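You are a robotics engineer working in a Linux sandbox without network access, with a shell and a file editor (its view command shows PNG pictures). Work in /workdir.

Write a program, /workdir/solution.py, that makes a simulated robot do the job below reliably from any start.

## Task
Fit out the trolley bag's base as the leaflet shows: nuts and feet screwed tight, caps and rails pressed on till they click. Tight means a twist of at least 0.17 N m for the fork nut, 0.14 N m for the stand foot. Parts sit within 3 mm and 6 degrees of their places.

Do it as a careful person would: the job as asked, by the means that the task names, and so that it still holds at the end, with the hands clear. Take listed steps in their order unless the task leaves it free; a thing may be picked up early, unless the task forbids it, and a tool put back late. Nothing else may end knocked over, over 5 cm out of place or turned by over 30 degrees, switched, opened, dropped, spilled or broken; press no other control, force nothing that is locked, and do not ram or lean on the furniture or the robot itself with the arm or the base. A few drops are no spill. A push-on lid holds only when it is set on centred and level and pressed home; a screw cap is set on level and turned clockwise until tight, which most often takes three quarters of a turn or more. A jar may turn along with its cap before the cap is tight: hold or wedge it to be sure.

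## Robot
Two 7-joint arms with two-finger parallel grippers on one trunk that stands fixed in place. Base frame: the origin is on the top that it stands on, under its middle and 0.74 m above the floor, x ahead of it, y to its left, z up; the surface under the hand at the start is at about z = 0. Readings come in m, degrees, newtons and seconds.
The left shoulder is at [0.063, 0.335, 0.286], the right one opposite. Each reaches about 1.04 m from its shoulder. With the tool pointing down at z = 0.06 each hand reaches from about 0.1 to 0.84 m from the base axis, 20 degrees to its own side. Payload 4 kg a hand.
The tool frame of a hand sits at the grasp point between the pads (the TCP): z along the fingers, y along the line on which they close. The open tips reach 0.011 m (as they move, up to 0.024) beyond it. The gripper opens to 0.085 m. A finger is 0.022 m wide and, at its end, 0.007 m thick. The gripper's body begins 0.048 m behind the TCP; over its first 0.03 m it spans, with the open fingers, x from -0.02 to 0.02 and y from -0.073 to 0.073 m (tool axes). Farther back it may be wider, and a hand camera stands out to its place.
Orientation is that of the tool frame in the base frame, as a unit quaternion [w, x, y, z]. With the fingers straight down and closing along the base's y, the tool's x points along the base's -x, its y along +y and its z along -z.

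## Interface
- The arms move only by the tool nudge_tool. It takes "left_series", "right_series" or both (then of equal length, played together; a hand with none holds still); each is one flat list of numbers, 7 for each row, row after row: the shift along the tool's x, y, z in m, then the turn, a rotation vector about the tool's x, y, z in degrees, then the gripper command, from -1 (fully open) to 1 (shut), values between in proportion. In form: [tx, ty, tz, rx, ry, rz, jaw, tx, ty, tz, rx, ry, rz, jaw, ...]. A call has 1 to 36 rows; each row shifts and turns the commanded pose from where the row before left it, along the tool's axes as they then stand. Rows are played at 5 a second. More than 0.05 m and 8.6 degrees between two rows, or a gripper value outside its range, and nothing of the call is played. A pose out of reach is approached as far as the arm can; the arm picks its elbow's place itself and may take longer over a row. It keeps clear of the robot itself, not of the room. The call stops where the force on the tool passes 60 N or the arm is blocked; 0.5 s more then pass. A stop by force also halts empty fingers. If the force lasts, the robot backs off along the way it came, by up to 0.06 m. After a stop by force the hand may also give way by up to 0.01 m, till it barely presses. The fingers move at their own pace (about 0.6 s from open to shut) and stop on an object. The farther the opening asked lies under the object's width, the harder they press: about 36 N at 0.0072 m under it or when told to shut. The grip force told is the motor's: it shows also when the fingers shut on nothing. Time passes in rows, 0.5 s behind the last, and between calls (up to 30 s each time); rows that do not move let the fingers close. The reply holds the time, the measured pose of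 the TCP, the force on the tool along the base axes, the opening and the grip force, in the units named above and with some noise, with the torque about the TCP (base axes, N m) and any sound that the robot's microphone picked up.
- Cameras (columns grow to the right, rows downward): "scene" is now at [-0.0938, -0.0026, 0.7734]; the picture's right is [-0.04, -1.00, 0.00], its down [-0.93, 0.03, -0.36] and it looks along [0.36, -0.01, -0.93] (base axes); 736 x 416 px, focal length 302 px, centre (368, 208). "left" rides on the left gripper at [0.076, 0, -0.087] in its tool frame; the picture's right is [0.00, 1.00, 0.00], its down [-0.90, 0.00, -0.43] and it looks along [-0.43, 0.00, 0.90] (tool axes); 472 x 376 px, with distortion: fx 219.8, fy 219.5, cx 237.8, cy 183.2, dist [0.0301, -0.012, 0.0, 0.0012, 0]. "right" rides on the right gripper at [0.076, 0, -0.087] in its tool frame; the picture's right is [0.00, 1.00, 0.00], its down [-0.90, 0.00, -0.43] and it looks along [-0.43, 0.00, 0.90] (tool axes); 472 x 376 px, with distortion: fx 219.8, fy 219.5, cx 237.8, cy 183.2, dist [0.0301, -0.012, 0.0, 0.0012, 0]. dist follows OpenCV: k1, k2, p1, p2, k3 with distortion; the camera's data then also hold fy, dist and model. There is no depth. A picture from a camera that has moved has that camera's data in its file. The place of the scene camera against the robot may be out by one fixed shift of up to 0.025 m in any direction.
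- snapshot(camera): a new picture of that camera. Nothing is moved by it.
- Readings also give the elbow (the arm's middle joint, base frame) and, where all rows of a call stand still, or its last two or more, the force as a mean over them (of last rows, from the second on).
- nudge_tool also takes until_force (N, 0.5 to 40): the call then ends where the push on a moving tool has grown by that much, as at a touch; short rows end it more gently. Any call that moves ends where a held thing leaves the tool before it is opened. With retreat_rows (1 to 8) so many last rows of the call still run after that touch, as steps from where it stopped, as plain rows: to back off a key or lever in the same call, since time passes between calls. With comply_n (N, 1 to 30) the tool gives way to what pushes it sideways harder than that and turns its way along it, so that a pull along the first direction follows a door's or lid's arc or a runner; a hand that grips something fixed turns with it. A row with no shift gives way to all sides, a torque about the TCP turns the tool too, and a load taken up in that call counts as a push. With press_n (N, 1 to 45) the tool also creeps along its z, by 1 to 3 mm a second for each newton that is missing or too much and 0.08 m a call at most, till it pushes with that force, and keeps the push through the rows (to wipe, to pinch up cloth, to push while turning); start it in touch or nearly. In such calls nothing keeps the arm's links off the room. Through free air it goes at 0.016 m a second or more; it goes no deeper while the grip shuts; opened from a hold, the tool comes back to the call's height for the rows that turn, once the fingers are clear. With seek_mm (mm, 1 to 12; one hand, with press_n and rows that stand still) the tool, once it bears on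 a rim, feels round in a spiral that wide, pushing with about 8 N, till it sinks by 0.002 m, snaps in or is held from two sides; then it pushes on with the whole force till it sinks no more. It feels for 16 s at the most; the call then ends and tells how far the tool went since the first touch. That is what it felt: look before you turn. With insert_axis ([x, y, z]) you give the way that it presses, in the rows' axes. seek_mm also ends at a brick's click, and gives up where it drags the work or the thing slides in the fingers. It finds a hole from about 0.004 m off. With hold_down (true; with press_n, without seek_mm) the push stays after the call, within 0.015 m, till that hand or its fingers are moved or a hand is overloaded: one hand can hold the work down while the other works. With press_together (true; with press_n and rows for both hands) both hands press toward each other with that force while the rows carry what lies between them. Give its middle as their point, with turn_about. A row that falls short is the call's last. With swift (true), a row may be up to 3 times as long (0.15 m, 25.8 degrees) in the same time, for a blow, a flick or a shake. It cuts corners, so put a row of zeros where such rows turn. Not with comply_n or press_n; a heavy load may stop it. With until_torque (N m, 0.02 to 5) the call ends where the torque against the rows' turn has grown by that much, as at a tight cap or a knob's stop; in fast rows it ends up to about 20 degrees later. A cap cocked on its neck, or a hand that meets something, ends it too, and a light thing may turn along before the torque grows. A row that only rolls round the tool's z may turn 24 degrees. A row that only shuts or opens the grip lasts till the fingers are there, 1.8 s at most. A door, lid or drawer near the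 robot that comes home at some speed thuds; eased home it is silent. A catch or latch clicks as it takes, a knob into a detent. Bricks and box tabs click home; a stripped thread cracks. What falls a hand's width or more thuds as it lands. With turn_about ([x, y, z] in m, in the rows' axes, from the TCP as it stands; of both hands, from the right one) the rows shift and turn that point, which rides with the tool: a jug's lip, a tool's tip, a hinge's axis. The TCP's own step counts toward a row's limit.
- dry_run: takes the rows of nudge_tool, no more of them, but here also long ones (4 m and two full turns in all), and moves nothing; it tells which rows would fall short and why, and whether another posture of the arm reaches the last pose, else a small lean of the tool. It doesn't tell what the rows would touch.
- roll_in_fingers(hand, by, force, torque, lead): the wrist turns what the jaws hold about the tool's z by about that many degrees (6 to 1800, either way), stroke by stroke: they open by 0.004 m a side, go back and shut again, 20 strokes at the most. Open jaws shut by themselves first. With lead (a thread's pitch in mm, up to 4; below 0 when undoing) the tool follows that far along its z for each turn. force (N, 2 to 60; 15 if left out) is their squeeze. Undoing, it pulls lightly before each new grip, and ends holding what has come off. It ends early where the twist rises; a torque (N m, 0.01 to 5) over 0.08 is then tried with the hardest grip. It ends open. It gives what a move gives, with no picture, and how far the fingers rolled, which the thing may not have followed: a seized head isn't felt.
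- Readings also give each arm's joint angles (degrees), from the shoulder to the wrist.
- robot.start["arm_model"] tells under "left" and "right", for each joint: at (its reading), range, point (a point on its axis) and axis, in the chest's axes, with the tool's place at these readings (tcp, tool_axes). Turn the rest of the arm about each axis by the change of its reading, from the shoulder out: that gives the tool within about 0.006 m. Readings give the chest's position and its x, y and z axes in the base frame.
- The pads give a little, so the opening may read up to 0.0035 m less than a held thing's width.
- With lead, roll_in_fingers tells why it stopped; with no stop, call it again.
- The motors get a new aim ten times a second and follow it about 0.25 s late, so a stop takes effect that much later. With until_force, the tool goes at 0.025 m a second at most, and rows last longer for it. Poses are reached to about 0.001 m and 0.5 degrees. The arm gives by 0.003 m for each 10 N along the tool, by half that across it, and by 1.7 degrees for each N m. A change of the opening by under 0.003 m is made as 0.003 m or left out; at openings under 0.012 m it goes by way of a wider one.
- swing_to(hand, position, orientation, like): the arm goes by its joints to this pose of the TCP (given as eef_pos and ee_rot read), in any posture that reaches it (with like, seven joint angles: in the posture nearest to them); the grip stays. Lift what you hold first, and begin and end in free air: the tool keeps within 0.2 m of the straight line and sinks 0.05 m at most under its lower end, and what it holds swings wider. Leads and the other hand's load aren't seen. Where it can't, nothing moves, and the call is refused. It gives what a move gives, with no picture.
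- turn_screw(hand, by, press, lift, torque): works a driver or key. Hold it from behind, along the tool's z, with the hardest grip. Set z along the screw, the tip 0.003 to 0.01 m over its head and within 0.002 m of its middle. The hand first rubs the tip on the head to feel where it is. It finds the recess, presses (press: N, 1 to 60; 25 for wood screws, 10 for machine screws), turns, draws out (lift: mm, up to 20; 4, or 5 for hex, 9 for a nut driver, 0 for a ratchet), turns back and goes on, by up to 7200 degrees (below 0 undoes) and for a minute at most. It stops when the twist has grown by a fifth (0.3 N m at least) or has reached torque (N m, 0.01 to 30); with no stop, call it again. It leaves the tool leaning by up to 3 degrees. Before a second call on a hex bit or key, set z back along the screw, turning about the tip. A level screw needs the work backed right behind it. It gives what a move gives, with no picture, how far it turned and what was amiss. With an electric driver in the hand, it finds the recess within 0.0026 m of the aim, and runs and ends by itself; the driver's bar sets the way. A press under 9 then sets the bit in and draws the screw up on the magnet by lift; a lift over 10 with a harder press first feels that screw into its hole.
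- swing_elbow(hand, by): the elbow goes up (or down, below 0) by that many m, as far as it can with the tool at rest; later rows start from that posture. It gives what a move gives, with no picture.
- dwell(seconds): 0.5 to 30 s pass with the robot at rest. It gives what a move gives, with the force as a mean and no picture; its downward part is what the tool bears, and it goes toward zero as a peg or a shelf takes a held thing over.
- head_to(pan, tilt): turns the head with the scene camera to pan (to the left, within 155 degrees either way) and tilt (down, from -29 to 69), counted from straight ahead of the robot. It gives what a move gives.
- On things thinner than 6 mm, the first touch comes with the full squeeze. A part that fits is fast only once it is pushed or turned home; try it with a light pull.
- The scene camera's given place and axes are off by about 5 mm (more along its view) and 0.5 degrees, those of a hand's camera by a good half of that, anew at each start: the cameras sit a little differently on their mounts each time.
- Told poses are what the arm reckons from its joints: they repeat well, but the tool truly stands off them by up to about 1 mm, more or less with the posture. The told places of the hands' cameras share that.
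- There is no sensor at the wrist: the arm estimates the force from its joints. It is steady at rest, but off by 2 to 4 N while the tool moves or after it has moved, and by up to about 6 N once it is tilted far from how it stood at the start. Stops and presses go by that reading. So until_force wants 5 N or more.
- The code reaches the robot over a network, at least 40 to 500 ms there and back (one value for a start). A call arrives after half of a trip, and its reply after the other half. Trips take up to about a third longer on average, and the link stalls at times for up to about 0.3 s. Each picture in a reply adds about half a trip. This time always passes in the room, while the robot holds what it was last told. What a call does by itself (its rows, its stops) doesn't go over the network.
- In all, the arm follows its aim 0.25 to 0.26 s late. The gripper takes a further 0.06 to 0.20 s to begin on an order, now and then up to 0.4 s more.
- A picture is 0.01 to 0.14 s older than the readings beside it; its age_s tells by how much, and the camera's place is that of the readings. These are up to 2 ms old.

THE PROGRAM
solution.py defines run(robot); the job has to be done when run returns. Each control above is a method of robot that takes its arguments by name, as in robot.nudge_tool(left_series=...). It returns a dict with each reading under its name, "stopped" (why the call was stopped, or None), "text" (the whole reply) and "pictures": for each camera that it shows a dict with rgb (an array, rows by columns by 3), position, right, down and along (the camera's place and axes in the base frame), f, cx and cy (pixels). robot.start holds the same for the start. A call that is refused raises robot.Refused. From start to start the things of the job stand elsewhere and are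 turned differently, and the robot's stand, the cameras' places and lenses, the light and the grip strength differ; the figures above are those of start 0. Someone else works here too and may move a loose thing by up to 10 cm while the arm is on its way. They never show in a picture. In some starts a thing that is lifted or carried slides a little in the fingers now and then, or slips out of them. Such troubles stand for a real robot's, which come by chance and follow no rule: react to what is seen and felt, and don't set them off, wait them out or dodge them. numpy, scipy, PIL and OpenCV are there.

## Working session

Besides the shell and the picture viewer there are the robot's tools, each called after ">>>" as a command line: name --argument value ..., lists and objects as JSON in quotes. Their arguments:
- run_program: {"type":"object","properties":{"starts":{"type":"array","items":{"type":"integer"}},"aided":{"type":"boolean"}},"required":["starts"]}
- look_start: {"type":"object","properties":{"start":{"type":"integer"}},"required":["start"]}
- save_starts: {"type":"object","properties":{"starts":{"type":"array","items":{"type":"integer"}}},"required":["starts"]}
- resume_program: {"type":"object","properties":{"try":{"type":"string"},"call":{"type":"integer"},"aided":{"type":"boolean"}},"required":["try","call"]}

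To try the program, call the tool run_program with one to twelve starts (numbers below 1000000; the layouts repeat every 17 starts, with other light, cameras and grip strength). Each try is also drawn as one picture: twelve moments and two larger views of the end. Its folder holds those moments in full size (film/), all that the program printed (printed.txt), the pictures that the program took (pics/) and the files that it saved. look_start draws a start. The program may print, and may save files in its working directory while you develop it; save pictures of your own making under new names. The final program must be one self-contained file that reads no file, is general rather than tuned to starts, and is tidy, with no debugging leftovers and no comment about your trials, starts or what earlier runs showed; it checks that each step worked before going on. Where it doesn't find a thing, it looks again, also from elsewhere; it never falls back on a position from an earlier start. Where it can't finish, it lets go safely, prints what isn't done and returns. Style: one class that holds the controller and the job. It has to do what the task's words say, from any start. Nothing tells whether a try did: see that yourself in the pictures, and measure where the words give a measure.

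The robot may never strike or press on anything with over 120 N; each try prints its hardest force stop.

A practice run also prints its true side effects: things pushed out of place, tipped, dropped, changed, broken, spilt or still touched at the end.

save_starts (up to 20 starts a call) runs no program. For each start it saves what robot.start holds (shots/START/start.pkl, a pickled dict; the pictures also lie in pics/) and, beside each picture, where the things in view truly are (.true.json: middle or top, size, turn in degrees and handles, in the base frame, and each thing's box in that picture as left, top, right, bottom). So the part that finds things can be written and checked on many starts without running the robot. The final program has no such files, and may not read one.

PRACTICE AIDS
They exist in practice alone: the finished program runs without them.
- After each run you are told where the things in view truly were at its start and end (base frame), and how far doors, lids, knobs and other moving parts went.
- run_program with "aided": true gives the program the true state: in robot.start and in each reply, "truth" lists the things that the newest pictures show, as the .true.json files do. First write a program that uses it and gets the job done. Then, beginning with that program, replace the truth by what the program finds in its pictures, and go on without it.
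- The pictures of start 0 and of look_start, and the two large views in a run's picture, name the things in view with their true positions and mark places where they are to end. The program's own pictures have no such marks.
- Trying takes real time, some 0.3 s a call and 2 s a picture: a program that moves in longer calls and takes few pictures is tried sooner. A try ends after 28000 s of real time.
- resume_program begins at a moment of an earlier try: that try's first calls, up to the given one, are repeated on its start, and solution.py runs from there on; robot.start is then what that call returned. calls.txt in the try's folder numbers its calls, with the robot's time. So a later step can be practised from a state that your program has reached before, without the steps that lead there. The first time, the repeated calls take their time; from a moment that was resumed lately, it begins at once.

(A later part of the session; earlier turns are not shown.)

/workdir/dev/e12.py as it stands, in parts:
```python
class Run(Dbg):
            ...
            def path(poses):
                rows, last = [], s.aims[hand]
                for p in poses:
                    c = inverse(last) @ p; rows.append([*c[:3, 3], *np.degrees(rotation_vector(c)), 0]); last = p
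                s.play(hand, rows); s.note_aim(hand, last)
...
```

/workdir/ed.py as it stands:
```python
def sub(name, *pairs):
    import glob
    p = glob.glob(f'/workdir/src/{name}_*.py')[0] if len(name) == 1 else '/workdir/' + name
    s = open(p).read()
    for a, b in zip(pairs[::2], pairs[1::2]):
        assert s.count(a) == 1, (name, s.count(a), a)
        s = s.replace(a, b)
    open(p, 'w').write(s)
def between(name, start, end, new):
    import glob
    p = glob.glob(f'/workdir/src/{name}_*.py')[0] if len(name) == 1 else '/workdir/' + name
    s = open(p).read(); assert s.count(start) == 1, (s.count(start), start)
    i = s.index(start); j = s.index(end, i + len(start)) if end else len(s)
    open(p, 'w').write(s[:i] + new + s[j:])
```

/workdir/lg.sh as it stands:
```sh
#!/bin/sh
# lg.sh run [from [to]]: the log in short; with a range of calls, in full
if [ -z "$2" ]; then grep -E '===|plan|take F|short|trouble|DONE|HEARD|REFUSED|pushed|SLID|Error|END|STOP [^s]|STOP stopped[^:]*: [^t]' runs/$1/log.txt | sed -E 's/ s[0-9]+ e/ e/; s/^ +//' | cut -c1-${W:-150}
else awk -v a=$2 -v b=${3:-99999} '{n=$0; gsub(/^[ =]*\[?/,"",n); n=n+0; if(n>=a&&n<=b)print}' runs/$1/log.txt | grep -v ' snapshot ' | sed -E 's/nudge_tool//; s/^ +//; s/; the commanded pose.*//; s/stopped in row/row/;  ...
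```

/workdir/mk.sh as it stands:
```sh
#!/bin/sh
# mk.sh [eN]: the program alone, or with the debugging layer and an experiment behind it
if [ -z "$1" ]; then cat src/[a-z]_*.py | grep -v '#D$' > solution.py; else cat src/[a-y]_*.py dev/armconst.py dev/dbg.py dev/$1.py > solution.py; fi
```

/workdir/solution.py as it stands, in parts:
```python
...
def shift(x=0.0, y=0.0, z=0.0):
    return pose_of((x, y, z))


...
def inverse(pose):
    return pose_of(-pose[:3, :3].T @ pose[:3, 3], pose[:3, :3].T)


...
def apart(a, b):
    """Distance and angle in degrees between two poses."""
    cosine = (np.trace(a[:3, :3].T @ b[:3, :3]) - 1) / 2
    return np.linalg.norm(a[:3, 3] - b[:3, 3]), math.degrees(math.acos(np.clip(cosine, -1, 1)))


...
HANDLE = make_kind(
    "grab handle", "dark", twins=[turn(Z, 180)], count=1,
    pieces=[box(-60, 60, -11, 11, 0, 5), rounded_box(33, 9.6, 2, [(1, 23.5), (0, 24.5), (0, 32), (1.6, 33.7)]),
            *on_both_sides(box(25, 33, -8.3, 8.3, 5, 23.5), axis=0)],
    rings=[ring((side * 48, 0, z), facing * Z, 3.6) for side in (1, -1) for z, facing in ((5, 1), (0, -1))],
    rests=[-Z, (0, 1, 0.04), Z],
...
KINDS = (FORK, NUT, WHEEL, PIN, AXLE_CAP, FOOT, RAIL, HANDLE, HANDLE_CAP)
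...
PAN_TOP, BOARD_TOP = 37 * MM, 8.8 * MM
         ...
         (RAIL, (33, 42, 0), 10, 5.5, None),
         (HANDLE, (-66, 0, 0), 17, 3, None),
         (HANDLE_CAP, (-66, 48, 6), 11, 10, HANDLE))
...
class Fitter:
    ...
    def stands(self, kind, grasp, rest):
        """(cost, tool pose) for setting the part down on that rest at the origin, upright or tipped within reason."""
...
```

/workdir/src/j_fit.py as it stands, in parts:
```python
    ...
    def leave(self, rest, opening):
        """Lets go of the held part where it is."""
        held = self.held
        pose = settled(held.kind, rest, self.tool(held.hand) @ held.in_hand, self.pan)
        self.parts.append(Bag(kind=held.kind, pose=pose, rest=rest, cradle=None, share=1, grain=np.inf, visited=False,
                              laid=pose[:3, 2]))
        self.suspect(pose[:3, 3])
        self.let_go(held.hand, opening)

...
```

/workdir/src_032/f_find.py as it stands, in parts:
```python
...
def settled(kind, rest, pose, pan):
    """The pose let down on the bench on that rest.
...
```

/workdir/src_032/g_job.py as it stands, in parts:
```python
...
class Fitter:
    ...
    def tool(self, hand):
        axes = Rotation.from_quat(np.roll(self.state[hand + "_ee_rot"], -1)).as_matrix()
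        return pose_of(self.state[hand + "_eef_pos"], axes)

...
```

```bash
cd /workdir; python3 - <<'E'
from ed import *
sub('j','''        held = self.held
        pose = settled(held.kind, rest, self.tool(held.hand) @ held.in_hand, self.pan)
''','''        held = self.held
        pose = min(self.tool(held.hand) @ held.in_hand @ held.kind.twins, key=lambda twin: twin[2, :3] @ rest)
        pose = settled(held.kind, rest, pose, self.pan)
''')
E
W=150 ./lg.sh 032_start149 544 704 | grep -E '^\[|===|STOP' | cut -c1-150; W=150 ./lg.sh 032_start142 502 585 | cut -c1-150 | head -60
```

```text
[544]   pan share 0.8283 828.9009
[544]   pan [290.5 -79.9  37.2] [-0.01  0.09  0.04]
[544]   standoff [0.75 0.78 0.8  0.47 0.33 0.42 0.46 0.47] 68.0626
[544] confirm 0.0001 True
[544] DONE handle cap L true-est [-0.5 -0.1  0.1] yaw-20.0 tilt0
=== [544] t1536 cpu99 handle cap R try 1
[544] plan right handle cap[ 257 -177   45]z-0.00 s174 e0.51 g1.3 cost8.2 lean15 w17 open21 rest [1. 0. 0.]
[550]   - handle cap[ 242 -220   45]z-0.00 s101 e0.40 g1.6
[550]   - handle cap[ 257 -177   45]z-0.00 s174 e0.51 g1.3
[550]   + handle cap[ 334 -355   17]z-0.00 s175 e0.51 g1.5 true-est [-110.1  323.1   33. ] yaw-20.0 tilt0
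[550] again None
[550] take False
=== [550] t1554 cpu113 handle cap R try 2
[550] plan right handle cap[ 138 -430    7]z-1.00 s950 e0.61 g1.1 cost14.3 lean23 w17 open33 rest [1. 0. 0.]
[555]   - handle cap[ 334 -355   17]z-0.00 s175 e0.51 g1.5
[555]   + handle cap[268  57  45]z-0.00 s88 e0.55 g2.5 true-est [-43.9 -89.4   4.7] yaw-20.0 tilt0
[558] again right handle cap[ 137 -430    6]z-1.00 s1145 e0.65 g1.1 cost14.1 lean45 w17 open33 rest [1. 0. 0.]
[562] take True
[567]   held share [0.42 0.37 0.44 0.37] 88.3873
[567]   SLID [-1.9  0.   2.5] [ 0. -0. -0.] true-est [-196.4 -202.1  -80.6] yaw-20.0 tilt0
=== [572] t1604 cpu121 handle cap R try 3
[572] plan right handle cap[421 169  17]z-0.00 s0 e1.00 ginf cost12.7 lean30 w17 open33 rest [-0. -0. -1.]
[578]   - handle cap[268  57  45]z-0.00 s95 e0.56 g2.5
[581]   - handle cap[419 166  17]z-0.00 s404 e0.76 ginf
[581]   + handle cap[419 167  17]z0.00 s1004 e0.73 g0.8 true-est [-194.8 -198.5   33. ] yaw-20.0 tilt0
[581] again right handle cap[419 167  17]z0.00 s1004 e0.73 g0.8 cost16.7 lean8 w17 open33 rest [-0. -0. -1.]
[585] take True
[589]   held share [0.51 0.41] 83.1176
[589]   SLID [-4.4  0.   3.5] [-0.   -0.02  0.01] true-est [  18.3 -167.1  -80.6] yaw-20.0 tilt0
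[593]   held share [0.57 0.57] 82.8551
[593]   held [ 0.  0. -0.] [-0.    0.16  0.  ] true-est [-46.9  47.5 -85.9] yaw-20.0 tilt0
=== [598] t1650 cpu129 handle cap R try 4
[604]   - handle cap[280 -80  44]z1.00 s162 e0.92 ginf
[604]   + handle cap[280 -80  44]z-1.00 s633 e0.79 g1.2 true-est [-56.5  47.5   6. ] yaw-20.0 tilt0
[604] plan right handle cap[280 -80  44]z-1.00 s633 e0.79 g1.2 cost12.6 lean22 w17 open33 rest [1. 0. 0.]
[611]   - handle cap[281 -79  44]z-1.00 s576 e0.72 g1.2
[611]   + handle cap[281 -79  45]z-1.00 s1149 e0.76 g0.8 true-est [-57.   47.2   5.3] yaw-20.0 tilt0
[611] again right handle cap[281 -79  45]z-1.00 s1149 e0.76 g0.8 cost12.8 lean22 w17 open33 rest [1. 0. 0.]
[615] take True
[619]   held share [0.63 0.62] 97.6079
[619]   held [0.5 0.1 0.7] [-0.01  0.07 -0.  ] true-est [-196.9 -202.2  -84.3] yaw-20.0 tilt0
=== [624] t1695 cpu136 handle cap R try 5
[624] plan right handle cap[420 171  17]z0.00 s0 e1.00 ginf cost11.9 lean30 w17 open33 rest [-0. -0. -1.]
[631]   - handle cap[420 171  17]z0.00 s0 e1.00 ginf
[631]   + handle cap[412 171  17]z0.00 s420 e0.76 g1.1 true-est [-188.3 -203.1   33. ] yaw-20.0 tilt0
[631] again right handle cap[412 171  17]z0.00 s420 e0.76 g1.1 cost16.7 lean8 w17 open33 rest [-0. -0. -1.]
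[634] again right handle cap[412 171  17]z0.00 s1132 e0.75 g1.1 cost14.2 lean15 w17 open33 rest [-0. -0. -1.]
[638] take True
[643]   held share [0.36 0.3  0.3  0.3 ] 89.3479
[643]   held [0. 0. 0.] [0. 0. 0.] true-est [ 1.1 -0.3  1.7] yaw101.0 tilt150
=== [648] t1741 cpu144 handle cap R try 6
[648] plan right handle cap[311 135  16]z1.00 s0 e1.00 ginf cost2.0 lean0 w17 open33 rest None
[654]   - handle cap[311 135  16]z1.00 s0 e1.00 ginf
[654]   + handle cap[317 135  16]z-1.00 s502 e0.75 g1.1 true-est [ -93.2 -167.5   34. ] yaw-20.0 tilt0
[654] again None
[654] take False
=== [654] t1749 cpu144 handle cap R try 7
[654] plan right handle cap[317 135  16]z-1.00 s502 e0.75 g1.1 cost10.9 lean22 w17 open33 rest [1. 0. 0.]
[662] again right handle cap[317 136  16]z-1.00 s996 e0.70 g1.1 cost14.4 lean22 w17 open33 rest [1. 0. 0.]
[666] take True
[671]   held share [0.52 0.51] 99.4486
[671]   held [0.4 0.1 0.4] [-0.    0.07 -0.  ] true-est [ 0.6  0.2 -0.4] yaw87.0 tilt112
=== [676] t1790 cpu150 handle cap R try 8
[682]   - handle cap[420 171  17]z0.00 s0 e1.00 ginf
[682]   + handle cap[415 170  17]z-0.00 s394 e0.67 g1.2 true-est [-191.2 -201.8   33. ] yaw-20.0 tilt0
[684] plan right handle cap[415 170  17]z-0.00 s394 e0.67 g1.2 cost12.5 lean15 w17 open33 rest [-0. -0. -1.]
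[691]   - handle cap[415 170  17]z0.00 s505 e0.82 g1.2
[691]   + handle cap[415 170  17]z0.01 s1082 e0.75 g0.8 true-est [-191.  -201.5   33.1] yaw-20.0 tilt0
[691] again right handle cap[415 170  17]z0.01 s1082 e0.75 g0.8 cost13.1 lean15 w17 open33 rest [-0. -0. -1.]
[695] take True
[699]   held share [0.69 0.68] 93.4744
[699]   held [-0.2  0.1 -0.2] [ 0.    0.03 -0.  ] true-est [-1.5  1.   1.6] yaw58.0 tilt37
=== [704] t1844 cpu157 handle cap R try 9
[704] plan right handle cap[470  -9  16]z1.00 s0 e1.00 ginf cost1.3 lean0 w17 open33 rest None
[502]   pan share 0.7887 986.2234
[502]   pan [290.1  19.8  36.8] [-0.16  0.14 -0.2 ]
[502]   standoff [0.73 0.71 0.69 0.71 0.64 0.58 0.56 0.53] 218.2881
[502] confirm -0.0001 True
[502] DONE skid rail R true-est [0.  0.3 0.5] yaw-90.0 tilt0
=== [502] t1703 cpu76 grab handle L try 1
[502] plan right grab handle[ 437 -332   26]z1.00 s11255 e0.68 g0.8 cost2.1 lean1 w20 open36 rest None
503 t1706   r[ 269.7 -580.1  330.1] l0 y150 w50.0 F[ 3 -1  2]
504 t1707   l[322.5 -22.2 178.9] l0 y-90 w29.9 F[ 1 -1  0]
505 t1711 swing_to  l[450.4 319.1 260. ] l1 y-30 w29.9 F[ 2 -1  0] dq51 off0
506 t1714 swing_to  l[270.  580.3 330.3] l0 y30 w29.9 F[1 0 0] dq46 off6
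507 t1719 swing_to  r[ 429.2 -382.9  176.5] l1 y-99 w50.0 F[ 1 -1  3] dq70 off1
508 t1720   r[ 429.2 -383.3  146.6] l1 y-99 w50.0 F[ 2 -1  4]
510 t1723   r[ 437.5 -333.7  146.6] l1 y-99 w50.0 F[ 2 -2  3]
511 t1726  {'until_force': 6} r[ 437.7 -334.2  106. ] l1 y-99 w50.0 F[2 0 4]
[512] again right grab handle[ 438 -331   25]z1.00 s9063 e0.81 g0.8 cost2.3 lean0 w20 open36 rest None
513 t1729   r[ 437.7 -331.6  106.2] l0 y-99 w36.0 F[ 1 -2  2]
514 t1732  {'until_force': 6} r[ 438.  -331.    50.7] l0 y-99 w36.0 F[ 1 -1  2]
515 t1734   r[ 438.1 -331.1   50.6] l0 y-99 w20.1 F[ 1 -1  2]
516 t1736   r[ 437.1 -330.9  168. ] l0 y-99 w20.1 F[ 2 -1  1] H[-1.   0.5 -1.5]t0
[516] take True
517 t1737   r[ 437.7 -331.1  198.4] l0 y-99 w20.1 F[1 0 2] H[-0.6  0.2 -1.1]t0
518 t1741 swing_to  r[274.   20.1 197.3] l0 y-0 w20.1 F[ 2 -3  2] dq58 off2 H[-1.   0.9  1.8]t0
519 t1742   r[274.   19.9 167.2] l0 y0 w20.1 F[ 0 -1  3] H[-0.9 -0.1  1.7]t0
[520]   held share [0.59 0.56] 310.5871
[520]   held [0. 0. 1.] [-0.05  0.46 -0.01] true-est [-0.1 -0.7 -1.7] yaw-90.0 tilt0
[520]   pan share 0.9672 229.3959
[520]   pan [289.8  20.   36.9] [ 0.07  0.   -0.04]
521 t1745   r[223.7  20.5 168.6] l1 y-0 w20.1 F[ 2 -3  2] H[-1.1  0.4  1.1]t1
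522 t1749  {'until_force': 6} r[223.8  20.   99.9] l1 y-0 w20.1 F[ 2 -1  4] H[-0.5  0.3  1.4]t1
[523]   held share [0.65 0.62] 311.7754
[523]   held [-0.2 -0.2 -0.9] [-0.02  0.97 -0.17] true-est [ 0.5 -0.1 -2.4] yaw-90.0 tilt1
[523]   pan share 0.9781 378.7653
[523]   pan [289.8  20.   36.8] [ 0.12  0.01 -0.03]
[523] aim [224.08  21.21  79.19]
524 t1751   r[223.9  21.1  96.8] l1 y-0 w20.1 F[1 0 4] H[0.1 0.4 2.3]t1
525 t1754  {'until_force': 6} r[224.   21.1  82.6] l1 y-0 w20.1 F[ 1 -1  2] H[0.1 0.3 2.1]t1 STOP row 7: touch
[525] short 0.0034
526 t1756   r[224.2  21.1  96. ] l1 y-0 w20.1 F[ 1 -1 -2] H[0.1 1.1 1.5]t1
527 t1757   r[224.1  21.1  95.9] l1 y-0 w20.1 F[ 1 -1 -2] H[0.1 0.2 1.4]t1
528 t1759  {'until_force': 6} r[223.4  21.6  82.8] l1 y-0 w20.1 F[ 2 -1  4] H[-0.4  0.9  2.3]t1 STOP row 7: touch
[528] short 0.0036
529 t1761   r[223.6  22.1  96.5] l1 y-0 w20.1 F[ 3 -1  1] H[0.1 0.7 2. ]t1
530 t1762   r[224.6  21.   95.9] l1 y-0 w20.1 F[2 1 1] H[0.2 0.7 2.4]t1
531 t1764  {'until_force': 6} r[224.2  20.8  82.5] l1 y-0 w20.1 F[2 1 2] H[-0.6  1.1  2. ]t1 STOP row 7: touch
[531] short 0.0033
532 t1766   r[223.8  20.8  95.8] l1 y-0 w20.1 F[ 1  2 -1] H[-0.6  1.5  2.3]t1
533 t1767   r[224.3  21.3  95.7] l2 y-0 w20.1 F[ 0 -2  0] H[0.1 1.  2.2]t1
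534 t1770  {'until_force': 6} r[224.7  22.3  82.8] l2 y-0 w20.1 F[ 0 -2  4] H[0.1 0.6 2.3]t1 STOP row 7: touch
[534] short 0.0036
535 t1771   r[224.6  22.6  95.7] l2 y-0 w20.1 F[ 1 -1  2] H[-0.2  0.7  1.2]t1
[536]   held share [0.72 0.71] 311.2070
[536]   held [-0.   0.1  0.2] [0.05 0.04 0.01] true-est [ 0.6 -0.2 -2. ] yaw-90.0 tilt1
[536]   pan share 0.9353 373.3224
[536]   pan [290.   20.   36.8] [-0.01  0.02 -0.12]
[536] aim [224.14  21.44  79.39]
537 t1774   r[224.7  21.2  96.6] l2 y-0 w20.1 F[ 1 -1  2] H[0.2 0.5 1.9]t1
538 t1776  {'until_force': 6} r[224.4  21.6  82.7] l2 y-0 w20.1 F[2 0 3] H[-0.2  0.8  2. ]t1 STOP row 7: touch
[538] short 0.0033
539 t1778   r[224.1  21.5  96.4] l2 y-0 w20.1 F[2 0 0] H[-0.1  0.1  1.7]t1
```

```bash
cd /workdir; python3 - <<'E'
from ed import *
sub('e','(HANDLE, (-66, 0, 0), 17, 3, None)','(HANDLE, (-66, 0, 0), 17, 4.5, None)')
E
./mk.sh; awk 'length>120' solution.py; wc -l solution.py; grep -n "#D\|log(\|truth\|open(" solution.py; export OMP_NUM_THREADS=1 OPENBLAS_NUM_THREADS=1
cat > dev/y1.py <<'E'
import sys; sys.path.insert(0,'/workdir')
from solution import *
import solution
cls=[c for c in vars(solution).values() if isinstance(c,type) and hasattr(c,'leave')][0]
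pan=shift(0.29,0.02,PAN_TOP)
for kind in KINDS:
    old=new=n=0
    for rest in kind.rests:
        for g in kind.grasps:
            for cost,tool in cls.stands(None,kind,g,rest):
                pose=shift(0.32,0.02,PAN_TOP)@tool@inverse(g.pose)
                n+=1
                a=settled(kind,rest,pose,pan)
                p=min(pose@kind.twins,key=lambda t:t[2,:3]@rest)
                b=settled(kind,rest,p,pan)
                old+=min(apart(a,pose@t)[1] for t in kind.twins)>70
                new+=min(apart(b,pose@t)[1] for t in kind.twins)>70
    print(kind.name,n,old,new)
E
time python3 dev/y1.py
```

```text
2224 solution.py
859:    return np.abs(np.log((view.tone[core] + 10) / np.median(view.tone[around] + 10, axis=0))).max(1).mean() > 0.16
wheel fork 2462 0 0
fork nut 1089 284 0
wheel 160 0 0
axle pin 328 150 0
axle cap 623 156 0
stand foot 587 194 0
skid rail 740 2 0
grab handle 1208 284 0
handle cap 1110 278 0
real	0m13.058s
user	0m12.904s
sys	0m0.072s
```

```bash
cd /workdir; cp solution.py final_033.py; cp -r src src_033
```

```text
(no output)
```

>>> run_program --starts '[220,221,222,223,224,225,226,227,228,229,230,231]'

```text
start 220: the program ran to its end; ended at 1878 s after 675 calls; force stops 0; side effects: none; picture: runs/033_start220/film.png
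truly, at the start (base frame, m): grab handle middle [0.391, -0.334, 0.024], turned -97.0 degrees; wheel fork middle [0.451, 0.343, 0.033], turned 176.0 degrees; trolley wheel middle [0.405, 0.235, 0.037], turned -24.0 degrees; axle pin middle [0.27, 0.358, 0.027], turned -180.0 degrees; wheel fork middle [0.33, -0.169, 0.033], turned -14.0 degrees; trolley wheel middle [0.405, -0.095, 0.037], turned -24.0 degrees; axle pin middle [0.271, -0.217, 0.027], turned 0.0 degrees; axle cap middle [0.217, 0.38, 0.026], turned 180.0 degrees; skid rail middle [0.39, 0.415, 0.018], turned -90.0 degrees; stand foot middle [0.2, 0.327, 0.04], turned 93.0 degrees; fork nut middle [0.108, -0.264, 0.012], turned 89.0 degrees; axle cap middle [0.217, -0.24, 0.026], turned 0.0 degrees; skid rail middle [0.308, 0.344, 0.018], turned -177.0 degrees; stand foot middle [0.14, -0.123, 0.04], turned -169.0 degrees; handle cap middle [0.063, -0.256, 0.007], turned -52.0 degrees; trolley leaflet middle [0.576, 0.051, 0.133], turned -91.0 degrees
truly, at the end (base frame, m): grab handle middle [0.174, 0.07, 0.054], turned -90.0 degrees; wheel fork middle [0.279, -0.038, 0.061], turned -90.0 degrees; trolley wheel middle [0.302, -0.038, 0.072], turned 180.0 degrees; wheel fork middle [0.279, 0.179, 0.061], turned -90.0 degrees; trolley wheel middle [0.302, 0.179, 0.072], turned 0.0 degrees; axle pin middle [0.302, 0.18, 0.072], turned 180.0 degrees; fork nut middle [0.246, 0.178, 0.051], turned 132.0 degrees; axle cap middle [0.302, -0.01, 0.072], turned 0.0 degrees; skid rail middle [0.273, 0.112, 0.046], turned -90.0 degrees; stand foot middle [0.174, 0.178, 0.068], turned 139.0 degrees; handle cap middle [0.174, 0.022, 0.05], turned 92.0 degrees; fork nut middle [0.246, -0.038, 0.051],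 turned 68.0 degrees; axle cap middle [0.302, 0.151, 0.072], turned 180.0 degrees; skid rail middle [0.273, 0.028, 0.046], turned 90.0 degrees; stand foot middle [0.174, -0.038, 0.068], turned -177.0 degrees; handle cap middle [0.174, 0.118, 0.05], turned -20.0 degrees
All parts are fitted.

start 221: the program ran to its end; ended at 1745 s after 643 calls; force stops 0; side effects: none; picture: runs/033_start221/film.png
truly, at the start (base frame, m): grab handle middle [0.442, -0.302, 0.026], turned 163.0 degrees; wheel fork middle [0.461, 0.282, 0.033], turned 100.0 degrees; trolley wheel middle [0.455, 0.085, 0.037], turned -29.0 degrees; axle pin middle [0.32, 0.208, 0.027], turned -180.0 degrees; wheel fork middle [0.341, -0.495, 0.024], turned -87.0 degrees; trolley wheel middle [0.455, -0.245, 0.037], turned -29.0 degrees; axle pin middle [0.32, -0.368, 0.027], turned 0.0 degrees; fork nut middle [0.061, 0.093, 0.008], turned 124.0 degrees; axle cap middle [0.267, 0.23, 0.026], turned 180.0 degrees; skid rail middle [0.392, 0.21, 0.018], turned 79.0 degrees; stand foot middle [0.06, 0.215, 0.031], turned -76.0 degrees; handle cap middle [0.187, 0.1, 0.016], turned 127.0 degrees; axle cap middle [0.267, -0.39, 0.026], turned 0.0 degrees; skid rail middle [0.349, 0.31, 0.016], turned -23.0 degrees; stand foot middle [0.235, -0.288, 0.04], turned -95.0 degrees; handle cap middle [0.227, -0.356, 0.016], turned -14.0 degrees
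truly, at the end (base frame, m): grab handle middle [0.225, -0.081, 0.054], turned -90.0 degrees; wheel fork middle [0.329, -0.189, 0.061], turned -90.0 degrees; trolley wheel middle [0.353, 0.027, 0.072], turned -180.0 degrees; wheel fork middle [0.33, 0.027, 0.061], turned -90.0 degrees; trolley wheel middle [0.352, -0.189, 0.072], turned 180.0 degrees; axle pin middle [0.352, -0.191, 0.072], turned 0.0 degrees; fork nut middle [0.296, -0.189, 0.051], turned 109.0 degrees; axle cap middle [0.353, -0.001, 0.072], turned -180.0 degrees; skid rail middle [0.323, -0.039, 0.046], turned 90.0 degrees; stand foot middle [0.224, -0.188, 0.068], turned -134.0 degrees; handle cap middle [0.225, -0.032, 0.05], turned 134.0 degrees; fork nut middle [0.297, 0.027, 0.051], turned -32.0 degrees; axle cap middle [0.353, -0.161, 0.072], turned 180.0 degrees; skid rail middle [0.323, -0.123, 0.046], turned -90.0 degrees; stand foot middle [0.225, 0.028, 0.068], turned -144.0 degrees; handle cap middle [0.224, -0.128, 0.05], turned 64.0 degrees
All parts are fitted.

start 222: the program ran to its end; ended at 1678 s after 658 calls; force stops 0; side effects: none; picture: runs/033_start222/film.png
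truly, at the start (base frame, m): grab handle middle [0.385, -0.428, 0.026], turned -84.0 degrees; wheel fork middle [0.437, 0.155, 0.033], turned -90.0 degrees; trolley wheel middle [0.455, 0.085, 0.037], turned 8.0 degrees; axle pin middle [0.32, 0.208, 0.027], turned -180.0 degrees; wheel fork middle [0.471, -0.445, 0.033], turned 89.0 degrees; trolley wheel middle [0.455, -0.245, 0.037], turned 7.0 degrees; axle pin middle [0.321, -0.367, 0.027], turned 0.0 degrees; fork nut middle [0.127, 0.207, 0.008], turned 142.0 degrees; axle cap middle [0.267, 0.23, 0.026], turned 180.0 degrees; skid rail middle [0.374, 0.308, 0.016], turned 123.0 degrees; stand foot middle [0.241, 0.093, 0.04], turned 6.0 degrees; handle cap middle [0.279, 0.147, 0.016], turned 79.0 degrees; fork nut middle [0.224, -0.417, 0.017], turned -34.0 degrees; axle cap middle [0.267, -0.39, 0.026], turned 0.0 degrees; skid rail middle [0.361, 0.194, 0.018], turned 175.0 degrees; stand foot middle [0.071, -0.208, 0.031], turned -136.0 degrees
truly, at the end (base frame, m): grab handle middle [0.225, -0.079, 0.054], turned -90.0 degrees; wheel fork middle [0.329, 0.028, 0.061], turned -90.0 degrees; trolley wheel middle [0.353, 0.029, 0.072], turned 180.0 degrees; wheel fork middle [0.33, -0.188, 0.061], turned -90.0 degrees; trolley wheel middle [0.353, -0.187, 0.072], turned 180.0 degrees; axle pin middle [0.353, -0.189, 0.072], turned 0.0 degrees; fork nut middle [0.297, 0.028, 0.051], turned 108.0 degrees; axle cap middle [0.353, 0.0, 0.072], turned 180.0 degrees; skid rail middle [0.324, -0.122, 0.046], turned 90.0 degrees; stand foot middle [0.225, 0.028, 0.068], turned 14.0 degrees; handle cap middle [0.225, -0.032, 0.05], turned 52.0 degrees; fork nut middle [0.297, -0.188, 0.051], turned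 3.0 degrees; axle cap middle [0.353, -0.16, 0.072], turned 180.0 degrees; skid rail middle [0.324, -0.038, 0.046], turned 90.0 degrees; stand foot middle [0.225, -0.188, 0.068], turned -122.0 degrees; handle cap middle [0.225, -0.128, 0.05], turned 30.0 degrees
Setback at the wheel fork: the wheel fork slipped out of the fingers.
All parts are fitted.

start 223: the program ran to its end; ended at 1616 s after 597 calls; force stops 0; side effects: none; picture: runs/033_start223/film.png
truly, at the start (base frame, m): grab handle middle [0.368, -0.463, 0.026], turned 99.0 degrees; wheel fork middle [0.437, 0.155, 0.033], turned -90.0 degrees; trolley wheel middle [0.455, 0.085, 0.037], turned 18.0 degrees; axle pin middle [0.32, 0.208, 0.027], turned -180.0 degrees; wheel fork middle [0.467, -0.35, 0.033], turned 93.0 degrees; trolley wheel middle [0.455, -0.245, 0.037], turned 18.0 degrees; axle pin middle [0.321, -0.367, 0.027], turned 0.0 degrees; fork nut middle [0.057, 0.094, 0.008], turned -14.0 degrees; axle cap middle [0.267, 0.23, 0.026], turned 180.0 degrees; skid rail middle [0.395, 0.289, 0.018], turned -98.0 degrees; stand foot middle [0.295, 0.364, 0.016], turned 171.0 degrees; handle cap middle [0.119, 0.184, 0.007], turned 82.0 degrees; fork nut middle [0.217, -0.417, 0.017], turned 113.0 degrees; axle cap middle [0.267, -0.39, 0.026], turned 0.0 degrees; skid rail middle [0.398, 0.227, 0.018], turned 97.0 degrees; stand foot middle [0.233, -0.321, 0.04], turned 66.0 degrees
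truly, at the end (base frame, m): grab handle middle [0.224, -0.079, 0.054], turned -90.0 degrees; wheel fork middle [0.329, -0.188, 0.061], turned -90.0 degrees; trolley wheel middle [0.352, 0.028, 0.072], turned -180.0 degrees; axle pin middle [0.352, 0.03, 0.072], turned -180.0 degrees; wheel fork middle [0.329, 0.028, 0.061], turned -90.0 degrees; trolley wheel middle [0.352, -0.188, 0.072], turned 180.0 degrees; axle pin middle [0.352, -0.19, 0.072], turned 0.0 degrees; fork nut middle [0.296, -0.187, 0.051], turned -101.0 degrees; axle cap middle [0.353, 0.0, 0.072], turned -180.0 degrees; skid rail middle [0.323, -0.121, 0.046], turned -90.0 degrees; stand foot middle [0.224, -0.187, 0.068], turned 38.0 degrees; handle cap middle [0.224, -0.031, 0.05], turned 9.0 degrees; fork nut middle [0.296, 0.029, 0.051], turned 120.0 degrees; axle cap middle [0.352, -0.16, 0.072], turned 0.0 degrees; skid rail middle [0.323, -0.037, 0.046], turned 90.0 degrees; stand foot middle [0.224, 0.029, 0.068], turned 151.0 degrees
All parts are fitted.

start 224: the program ran to its end; ended at 1730 s after 646 calls; force stops 0; side effects: none; picture: runs/033_start224/film.png
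truly, at the start (base frame, m): grab handle middle [0.367, -0.009, 0.026], turned -94.0 degrees; wheel fork middle [0.464, 0.484, 0.033], turned -24.0 degrees; trolley wheel middle [0.455, 0.385, 0.037], turned -17.0 degrees; axle pin middle [0.32, 0.508, 0.027], turned -180.0 degrees; wheel fork middle [0.345, -0.241, 0.024], turned 100.0 degrees; trolley wheel middle [0.455, 0.055, 0.037], turned -17.0 degrees; axle pin middle [0.32, -0.068, 0.027], turned 0.0 degrees; fork nut middle [0.244, 0.469, 0.017], turned -54.0 degrees; axle cap middle [0.267, 0.53, 0.026], turned 180.0 degrees; skid rail middle [0.415, 0.599, 0.018], turned 144.0 degrees; fork nut middle [0.131, -0.143, 0.008], turned 21.0 degrees; axle cap middle [0.267, -0.09, 0.026], turned 0.0 degrees; skid rail middle [0.522, 0.605, 0.009], turned -162.0 degrees; stand foot middle [0.184, 0.037, 0.04], turned 47.0 degrees; handle cap middle [0.192, -0.049, 0.016], turned -36.0 degrees; trolley pan middle [0.29, 0.22, 0.034], turned -90.0 degrees
truly, at the end (base frame, m): grab handle middle [0.224, 0.221, 0.054], turned -90.0 degrees; wheel fork middle [0.33, 0.328, 0.061], turned -90.0 degrees; trolley wheel middle [0.352, 0.112, 0.072], turned 180.0 degrees; axle pin middle [0.352, 0.111, 0.072], turned 0.0 degrees; wheel fork middle [0.329, 0.113, 0.061], turned -90.0 degrees; trolley wheel middle [0.353, 0.328, 0.072], turned 179.0 degrees; fork nut middle [0.296, 0.112, 0.051], turned -180.0 degrees; axle cap middle [0.352, 0.14, 0.072], turned 0.0 degrees; skid rail middle [0.323, 0.262, 0.046], turned 90.0 degrees; stand foot middle [0.224, 0.113, 0.068], turned -158.0 degrees; handle cap middle [0.224, 0.173, 0.05], turned -172.0 degrees; fork nut middle [0.297, 0.328, 0.051], turned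 151.0 degrees; axle cap middle [0.353, 0.3, 0.072], turned 180.0 degrees; skid rail middle [0.323, 0.178, 0.046], turned 90.0 degrees; stand foot middle [0.225, 0.329, 0.068], turned -4.0 degrees; handle cap middle [0.224, 0.269, 0.05], turned -44.0 degrees
Setback at the stand foot: no stand foot can be taken.
All parts are fitted.

start 225: the program ran to its end; ended at 2127 s after 979 calls; force stops 0; side effects: none; picture: runs/033_start225/film.png
truly, at the start (base frame, m): grab handle middle [0.324, -0.228, 0.023], turned 19.0 degrees; wheel fork middle [0.357, 0.437, 0.033], turned 83.0 degrees; trolley wheel middle [0.405, 0.335, 0.037], turned -48.0 degrees; axle pin middle [0.27, 0.458, 0.027], turned -180.0 degrees; wheel fork middle [0.436, -0.134, 0.033], turned 0.0 degrees; trolley wheel middle [0.405, 0.005, 0.037], turned -48.0 degrees; axle pin middle [0.271, -0.117, 0.027], turned 0.0 degrees; fork nut middle [0.012, 0.405, 0.008], turned 176.0 degrees; skid rail middle [0.444, 0.536, 0.018], turned 176.0 degrees; handle cap middle [0.203, 0.41, 0.016], turned -116.0 degrees; fork nut middle [0.006, -0.12, 0.008], turned -143.0 degrees; axle cap middle [0.217, -0.14, 0.026], turned 0.0 degrees; skid rail middle [0.385, 0.547, 0.018], turned -16.0 degrees; stand foot middle [0.208, -0.089, 0.04], turned 95.0 degrees; handle cap middle [0.055, -0.138, 0.007], turned -97.0 degrees; trolley leaflet middle [0.57, 0.133, 0.133], turned -90.0 degrees
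truly, at the end (base frame, m): grab handle middle [0.324, -0.228, 0.023], turned 19.0 degrees; wheel fork middle [0.28, 0.062, 0.061], turned -89.0 degrees; trolley wheel middle [0.405, 0.335, 0.037], turned -17.0 degrees; axle pin middle [0.27, 0.458, 0.027], turned -180.0 degrees; wheel fork middle [0.278, 0.278, 0.061], turned -90.0 degrees; trolley wheel middle [0.405, 0.005, 0.037], turned -17.0 degrees; axle pin middle [0.271, -0.117, 0.027], turned 0.0 degrees; skid rail middle [0.444, 0.536, 0.018], turned 176.0 degrees; stand foot middle [0.161, 0.468, 0.04], turned 120.0 degrees; handle cap middle [0.203, 0.41, 0.016], turned -116.0 degrees; fork nut middle [0.246, 0.278, 0.051], turned -16.0 degrees; axle cap middle [0.217, -0.14, 0.026], turned 0.0 degrees; skid rail middle [0.385, 0.547, 0.018], turned -16.0 degrees; stand foot middle [0.208, -0.089, 0.04], turned 95.0 degrees; handle cap middle [0.055, -0.138, 0.007], turned -97.0 degrees; lining middle [0.079, -0.556, 0.015], its own corners [[0.041, -0.586, 0.001], [-0.009, -0.519, 0.001], [0.042, -0.517, 0.028], [0.161, -0.631, 0.001]], 31% lying open
Setback at the fork nut: no fork nut is to be found.
Setback at the fork nut: no fork nut is to be found.
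Setback at the fork nut: no fork nut is to be found.
Setback at the fork nut: no fork nut is to be found.
Setback at the fork nut: no fork nut is to be found.
Setback at the fork nut: no fork nut is to be found.
Setback at the fork nut: no fork nut is to be found.
Setback at the fork nut: no fork nut is to be found.
Setback at the fork nut: no fork nut is to be found.
Setback at the fork nut: no fork nut is to be found.
Setback at the fork nut: no fork nut is to be found.
Setback at the fork nut: no fork nut is to be found.
Setback at the fork nut: no fork nut is to be found.
Setback at the fork nut: no fork nut is to be found.
Setback at the fork nut: no fork nut is to be found.
Setback at the fork nut: no fork nut is to be found.
Setback at the fork nut: no fork nut is to be found.
Setback at the fork nut: no fork nut is to be found.
Setback at the fork nut: no fork nut is to be found.
Setback at the fork nut: no fork nut is to be found.
Setback at the fork nut: no fork nut is to be found.
Setback at the fork nut: no fork nut is to be found.
Stopped: the fork nut isn't fitted after 30 tries.
Not done: the fork nut on the right.
Not done: the wheel on the left.
Not done: the wheel on the right.
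Not done: the axle pin on the left.
Not done: the axle pin on the right.
Not done: the axle cap on the left.
Not done: the axle cap on the right.
Not done: the stand foot on the left.
Not done: the stand foot on the right.
Not done: the skid rail on the left.
Not done: the skid rail on the right.
Not done: the grab handle.
Not done: the handle cap on the left.
Not done: the handle cap on the right.

start 226: the program ran to its end; ended at 1824 s after 600 calls; force stops 0; side effects: none; picture: runs/033_start226/film.png
truly, at the start (base frame, m): grab handle middle [0.287, -0.386, 0.023], turned -41.0 degrees; wheel fork middle [0.492, 0.301, 0.033], turned -23.0 degrees; trolley wheel middle [0.455, 0.185, 0.037], turned -86.0 degrees; axle pin middle [0.32, 0.308, 0.027], turned -180.0 degrees; wheel fork middle [0.469, -0.306, 0.033], turned -28.0 degrees; trolley wheel middle [0.455, -0.145, 0.037], turned -86.0 degrees; axle pin middle [0.321, -0.267, 0.027], turned 0.0 degrees; axle cap middle [0.267, 0.33, 0.026], turned 180.0 degrees; skid rail middle [0.512, 0.389, 0.016], turned 108.0 degrees; stand foot middle [0.137, 0.233, 0.031], turned 18.0 degrees; handle cap middle [0.292, 0.203, 0.016], turned 89.0 degrees; fork nut middle [0.102, -0.25, 0.008], turned -90.0 degrees; axle cap middle [0.267, -0.29, 0.026], turned 0.0 degrees; skid rail middle [0.375, 0.35, 0.018], turned -158.0 degrees; stand foot middle [0.123, -0.106, 0.031], turned -24.0 degrees; handle cap middle [0.183, -0.327, 0.016], turned -161.0 degrees
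truly, at the end (base frame, m): grab handle middle [0.224, 0.02, 0.054], turned 90.0 degrees; wheel fork middle [0.328, -0.088, 0.061], turned -90.0 degrees; trolley wheel middle [0.351, 0.127, 0.072], turned 180.0 degrees; axle pin middle [0.351, -0.09, 0.072], turned 0.0 degrees; wheel fork middle [0.329, 0.128, 0.061], turned -90.0 degrees; trolley wheel middle [0.351, -0.087, 0.072], turned 180.0 degrees; fork nut middle [0.296, -0.088, 0.051], turned -1.0 degrees; axle cap middle [0.351, -0.06, 0.072], turned -180.0 degrees; skid rail middle [0.323, -0.022, 0.046], turned 90.0 degrees; stand foot middle [0.224, -0.088, 0.068], turned -58.0 degrees; handle cap middle [0.224, 0.068, 0.05], turned 113.0 degrees; fork nut middle [0.296, 0.128, 0.051], turned -135.0 degrees; axle cap middle [0.351, 0.1, 0.072], turned 180.0 degrees; skid rail middle [0.323, 0.062, 0.046], turned 90.0 degrees; stand foot middle [0.224, 0.128, 0.068], turned -22.0 degrees; handle cap middle [0.224, -0.028, 0.05], turned 152.0 degrees
Setback at the fork nut: the fork nut slipped out of the fingers.
All parts are fitted.

start 227: the program ran to its end; ended at 1665 s after 618 calls; force stops 0; side effects: none; picture: runs/033_start227/film.png
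truly, at the start (base frame, m): grab handle middle [0.437, -0.332, 0.026], turned 171.0 degrees; wheel fork middle [0.438, 0.261, 0.033], turned -74.0 degrees; trolley wheel middle [0.455, 0.185, 0.037], turned -126.0 degrees; axle pin middle [0.32, 0.308, 0.027], turned -180.0 degrees; wheel fork middle [0.449, -0.228, 0.033], turned -141.0 degrees; trolley wheel middle [0.455, -0.145, 0.037], turned -126.0 degrees; axle pin middle [0.32, -0.268, 0.027], turned 0.0 degrees; fork nut middle [0.283, 0.391, 0.017], turned -105.0 degrees; axle cap middle [0.267, 0.33, 0.026], turned 180.0 degrees; skid rail middle [0.481, 0.381, 0.018], turned -52.0 degrees; stand foot middle [0.075, 0.185, 0.031], turned -85.0 degrees; handle cap middle [0.204, 0.292, 0.016], turned 2.0 degrees; fork nut middle [0.159, -0.289, 0.012], turned 87.0 degrees; axle cap middle [0.267, -0.29, 0.026], turned 0.0 degrees; skid rail middle [0.44, 0.315, 0.018], turned -90.0 degrees; stand foot middle [0.124, -0.1, 0.031], turned -172.0 degrees
truly, at the end (base frame, m): grab handle middle [0.225, 0.019, 0.054], turned -90.0 degrees; wheel fork middle [0.33, -0.088, 0.061], turned -89.0 degrees; trolley wheel middle [0.352, -0.088, 0.072], turned -180.0 degrees; axle pin middle [0.352, 0.13, 0.072], turned -180.0 degrees; wheel fork middle [0.329, 0.128, 0.061], turned -90.0 degrees; trolley wheel middle [0.352, 0.127, 0.072], turned -180.0 degrees; axle pin middle [0.352, -0.089, 0.072], turned 1.0 degrees; fork nut middle [0.296, 0.128, 0.051], turned -158.0 degrees; axle cap middle [0.352, 0.1, 0.072], turned -180.0 degrees; skid rail middle [0.323, 0.062, 0.046], turned -90.0 degrees; stand foot middle [0.225, -0.088, 0.068], turned -147.0 degrees; handle cap middle [0.224, 0.068, 0.05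], turned 32.0 degrees; fork nut middle [0.297, -0.088, 0.051], turned 136.0 degrees; axle cap middle [0.352, -0.06, 0.072], turned 1.0 degrees; skid rail middle [0.324, -0.022, 0.046], turned -90.0 degrees; stand foot middle [0.224, 0.128, 0.068], turned -157.0 degrees
All parts are fitted.

start 228: the program ran to its end; ended at 1962 s after 639 calls; force stops 0; side effects: none; picture: runs/033_start228/film.png
truly, at the start (base frame, m): grab handle middle [0.432, -0.244, 0.026], turned -19.0 degrees; wheel fork middle [0.437, 0.255, 0.033], turned -90.0 degrees; trolley wheel middle [0.455, 0.185, 0.037], turned -38.0 degrees; axle pin middle [0.32, 0.308, 0.027], turned -180.0 degrees; wheel fork middle [0.315, -0.437, 0.024], turned 72.0 degrees; trolley wheel middle [0.455, -0.145, 0.037], turned -38.0 degrees; axle pin middle [0.32, -0.268, 0.027], turned 0.0 degrees; fork nut middle [0.225, 0.357, 0.017], turned -96.0 degrees; axle cap middle [0.267, 0.33, 0.026], turned 180.0 degrees; skid rail middle [0.393, 0.397, 0.018], turned 5.0 degrees; stand foot middle [0.051, 0.197, 0.031], turned 36.0 degrees; handle cap middle [0.185, 0.316, 0.016], turned -166.0 degrees; fork nut middle [0.185, -0.431, 0.008], turned 24.0 degrees; axle cap middle [0.267, -0.29, 0.026], turned 0.0 degrees; skid rail middle [0.309, 0.403, 0.017], turned 162.0 degrees; stand foot middle [0.114, -0.125, 0.031], turned 143.0 degrees
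truly, at the end (base frame, m): grab handle middle [0.225, 0.021, 0.054], turned -90.0 degrees; wheel fork middle [0.33, 0.129, 0.061], turned -90.0 degrees; trolley wheel middle [0.353, 0.128, 0.072], turned 179.0 degrees; axle pin middle [0.352, -0.089, 0.072], turned 0.0 degrees; wheel fork middle [0.329, -0.087, 0.061], turned -90.0 degrees; trolley wheel middle [0.352, -0.086, 0.072], turned 180.0 degrees; axle pin middle [0.353, 0.13, 0.072], turned 180.0 degrees; fork nut middle [0.297, 0.129, 0.051], turned -83.0 degrees; axle cap middle [0.352, -0.059, 0.072], turned -180.0 degrees; skid rail middle [0.324, 0.062, 0.046], turned -90.0 degrees; stand foot middle [0.224, -0.087, 0.068], turned -3.0 degrees; handle cap middle [0.225, 0.069, 0.05], turned 161.0 degrees; fork nut middle [0.296, -0.087, 0.051], turned 46.0 degrees; axle cap middle [0.353, 0.101, 0.072], turned 180.0 degrees; skid rail middle [0.323, -0.022, 0.046], turned 90.0 degrees; stand foot middle [0.225, 0.129, 0.068], turned -141.0 degrees
All parts are fitted.

start 229: the program ran to its end; ended at 2742 s after 1176 calls; force stops 0; side effects: trolley foot0 on the floor; picture: runs/033_start229/film.png
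truly, at the start (base frame, m): grab handle middle [0.377, -0.271, 0.025], turned 97.0 degrees; wheel fork middle [0.437, 0.355, 0.033], turned -90.0 degrees; trolley wheel middle [0.455, 0.285, 0.037], turned -61.0 degrees; axle pin middle [0.32, 0.408, 0.027], turned -180.0 degrees; wheel fork middle [0.458, -0.118, 0.033], turned -90.0 degrees; trolley wheel middle [0.455, -0.045, 0.037], turned -62.0 degrees; axle pin middle [0.32, -0.168, 0.027], turned 0.0 degrees; fork nut middle [0.151, 0.299, 0.008], turned 98.0 degrees; axle cap middle [0.267, 0.43, 0.026], turned 180.0 degrees; skid rail middle [0.395, 0.487, 0.018], turned 133.0 degrees; stand foot middle [0.132, 0.373, 0.016], turned -90.0 degrees; fork nut middle [0.134, -0.212, 0.008], turned 150.0 degrees; axle cap middle [0.267, -0.19, 0.026], turned 0.0 degrees; skid rail middle [0.44, 0.415, 0.018], turned -90.0 degrees; stand foot middle [0.252, -0.075, 0.04], turned 130.0 degrees; handle cap middle [0.033, -0.209, 0.007], turned 109.0 degrees
truly, at the end (base frame, m): grab handle middle [0.377, -0.273, 0.025], turned 97.0 degrees; wheel fork middle [0.329, 0.012, 0.061], turned -90.0 degrees; trolley wheel middle [0.352, 0.012, 0.072], turned -179.0 degrees; axle pin middle [0.352, 0.01, 0.072], turned 0.0 degrees; wheel fork middle [0.328, 0.228, 0.061], turned -90.0 degrees; trolley wheel middle [0.351, 0.228, 0.072], turned -180.0 degrees; fork nut middle [0.296, 0.012, 0.051], turned 90.0 degrees; axle cap middle [0.352, 0.04, 0.072], turned -180.0 degrees; skid rail middle [0.394, 0.487, 0.018], turned 133.0 degrees; stand foot middle [-0.369, 0.412, -0.724], turned 59.0 degrees; fork nut middle [0.295, 0.228, 0.051], turned 134.0 degrees; axle cap middle [0.351, 0.201, 0.072], turned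 -180.0 degrees; skid rail middle [0.44, 0.415, 0.018], turned -90.0 degrees; stand foot middle [0.223, 0.227, 0.068], turned 137.0 degrees; handle cap middle [0.033, -0.209, 0.007], turned 109.0 degrees; lining middle [0.129, -0.606, 0.015], its own corners [[0.091, -0.636, 0.001], [0.041, -0.569, 0.001], [0.091, -0.567, 0.028], [0.211, -0.681, 0.001]], 31% lying open
Setback at the stand foot: no stand foot can be taken.
Setback at the stand foot: the stand foot slipped out of the fingers.
Setback at the stand foot: no stand foot is to be found.
Setback at the stand foot: no stand foot is to be found.
Setback at the stand foot: no stand foot is to be found.
Setback at the stand foot: no stand foot is to be found.
Setback at the stand foot: no stand foot is to be found.
Setback at the stand foot: no stand foot is to be found.
Setback at the stand foot: no stand foot is to be found.
Setback at the stand foot: no stand foot is to be found.
Setback at the stand foot: no stand foot is to be found.
Setback at the stand foot: no stand foot is to be found.
Setback at the stand foot: no stand foot is to be found.
Setback at the stand foot: no stand foot is to be found.
Setback at the stand foot: no stand foot is to be found.
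Setback at the stand foot: no stand foot is to be found.
Setback at the stand foot: no stand foot is to be found.
Setback at the stand foot: no stand foot is to be found.
Setback at the stand foot: no stand foot is to be found.
Setback at the stand foot: no stand foot is to be found.
Setback at the stand foot: no stand foot is to be found.
Setback at the stand foot: no stand foot is to be found.
Setback at the stand foot: no stand foot is to be found.
Setback at the stand foot: no stand foot is to be found.
Setback at the stand foot: no stand foot is to be found.
Setback at the stand foot: no stand foot is to be found.
Setback at the stand foot: no stand foot is to be found.
Setback at the stand foot: no stand foot is to be found.
Setback at the stand foot: no stand foot is to be found.
Stopped: the stand foot isn't fitted after 30 tries.
Not done: the stand foot on the right.
Not done: the skid rail on the left.
Not done: the skid rail on the right.
Not done: the grab handle.
Not done: the handle cap on the left.
Not done: the handle cap on the right.

start 230: the program ran to its end; ended at 1762 s after 557 calls; force stops 0; side effects: none; picture: runs/033_start230/film.png
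truly, at the start (base frame, m): grab handle middle [0.408, -0.375, 0.024], turned 132.0 degrees; wheel fork middle [0.437, 0.255, 0.033], turned -90.0 degrees; trolley wheel middle [0.455, 0.185, 0.037], turned -27.0 degrees; axle pin middle [0.32, 0.308, 0.027], turned -180.0 degrees; wheel fork middle [0.439, -0.231, 0.033], turned 36.0 degrees; trolley wheel middle [0.455, -0.145, 0.037], turned -28.0 degrees; axle pin middle [0.321, -0.267, 0.027], turned 0.0 degrees; fork nut middle [0.236, 0.208, 0.017], turned 138.0 degrees; axle cap middle [0.267, 0.33, 0.026], turned 180.0 degrees; skid rail middle [0.393, 0.384, 0.018], turned 71.0 degrees; stand foot middle [0.181, 0.215, 0.04], turned -113.0 degrees; handle cap middle [0.133, 0.188, 0.007], turned -9.0 degrees; fork nut middle [0.125, -0.248, 0.008], turned 93.0 degrees; axle cap middle [0.267, -0.29, 0.026], turned 0.0 degrees; skid rail middle [0.398, 0.312, 0.018], turned 84.0 degrees; stand foot middle [0.125, -0.14, 0.031], turned 39.0 degrees
truly, at the end (base frame, m): grab handle middle [0.224, 0.02, 0.054], turned -90.0 degrees; wheel fork middle [0.328, -0.088, 0.061], turned -90.0 degrees; trolley wheel middle [0.352, 0.128, 0.072], turned -180.0 degrees; axle pin middle [0.351, -0.09, 0.072], turned 0.0 degrees; wheel fork middle [0.33, 0.128, 0.061], turned -90.0 degrees; trolley wheel middle [0.351, -0.087, 0.072], turned 0.0 degrees; fork nut middle [0.296, 0.128, 0.051], turned 121.0 degrees; axle cap middle [0.351, -0.06, 0.072], turned 0.0 degrees; skid rail middle [0.323, -0.022, 0.046], turned 90.0 degrees; stand foot middle [0.224, 0.128, 0.068], turned -131.0 degrees; handle cap middle [0.224, 0.068, 0.05], turned 52.0 degrees; fork nut middle [0.296, -0.088, 0.051], turned 15.0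 degrees; axle cap middle [0.352, 0.1, 0.072], turned 0.0 degrees; skid rail middle [0.323, 0.062, 0.046], turned 90.0 degrees; stand foot middle [0.224, -0.088, 0.068], turned 69.0 degrees; handle cap middle [0.224, -0.028, 0.05], turned 65.0 degrees
All parts are fitted.

start 231: the program ran to its end; ended at 1774 s after 640 calls; force stops 0; side effects: none; picture: runs/033_start231/film.png
truly, at the start (base frame, m): grab handle middle [0.469, -0.377, 0.024], turned 102.0 degrees; wheel fork middle [0.309, 0.242, 0.033], turned -92.0 degrees; trolley wheel middle [0.455, 0.185, 0.037], turned -8.0 degrees; axle pin middle [0.32, 0.308, 0.027], turned -180.0 degrees; wheel fork middle [0.437, -0.215, 0.033], turned -90.0 degrees; trolley wheel middle [0.455, -0.145, 0.037], turned -8.0 degrees; axle pin middle [0.321, -0.267, 0.027], turned 0.0 degrees; fork nut middle [0.291, 0.387, 0.017], turned -120.0 degrees; axle cap middle [0.267, 0.33, 0.026], turned 180.0 degrees; skid rail middle [0.351, 0.406, 0.017], turned -165.0 degrees; stand foot middle [0.189, 0.358, 0.04], turned 163.0 degrees; handle cap middle [0.158, 0.285, 0.008], turned -60.0 degrees; fork nut middle [0.205, -0.342, 0.017], turned 118.0 degrees; axle cap middle [0.267, -0.29, 0.026], turned 0.0 degrees; skid rail middle [0.421, 0.318, 0.018], turned 92.0 degrees; stand foot middle [0.265, -0.237, 0.04], turned 26.0 degrees
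truly, at the end (base frame, m): grab handle middle [0.224, 0.02, 0.054], turned -90.0 degrees; wheel fork middle [0.328, -0.088, 0.061], turned -90.0 degrees; trolley wheel middle [0.35, -0.087, 0.072], turned 0.0 degrees; wheel fork middle [0.329, 0.128, 0.061], turned -90.0 degrees; trolley wheel middle [0.352, 0.127, 0.072], turned 0.0 degrees; axle pin middle [0.35, -0.089, 0.072], turned 0.0 degrees; fork nut middle [0.295, -0.088, 0.051], turned -164.0 degrees; axle cap middle [0.351, -0.06, 0.072], turned 180.0 degrees; skid rail middle [0.323, -0.022, 0.046], turned 90.0 degrees; stand foot middle [0.223, -0.088, 0.068], turned 139.0 degrees; handle cap middle [0.224, -0.028, 0.05], turned -10.0 degrees; fork nut middle [0.296, 0.128, 0.051], turned 166.0 degrees; axle cap middle [0.352, 0.1, 0.072], turned 180.0 degrees; skid rail middle [0.323, 0.062, 0.046], turned 90.0 degrees; stand foot middle [0.224, 0.128, 0.068], turned 114.0 degrees; handle cap middle [0.224, 0.068, 0.05], turned -40.0 degrees
Setback at the fork nut: the fork nut slipped out of the fingers.
All parts are fitted.
```

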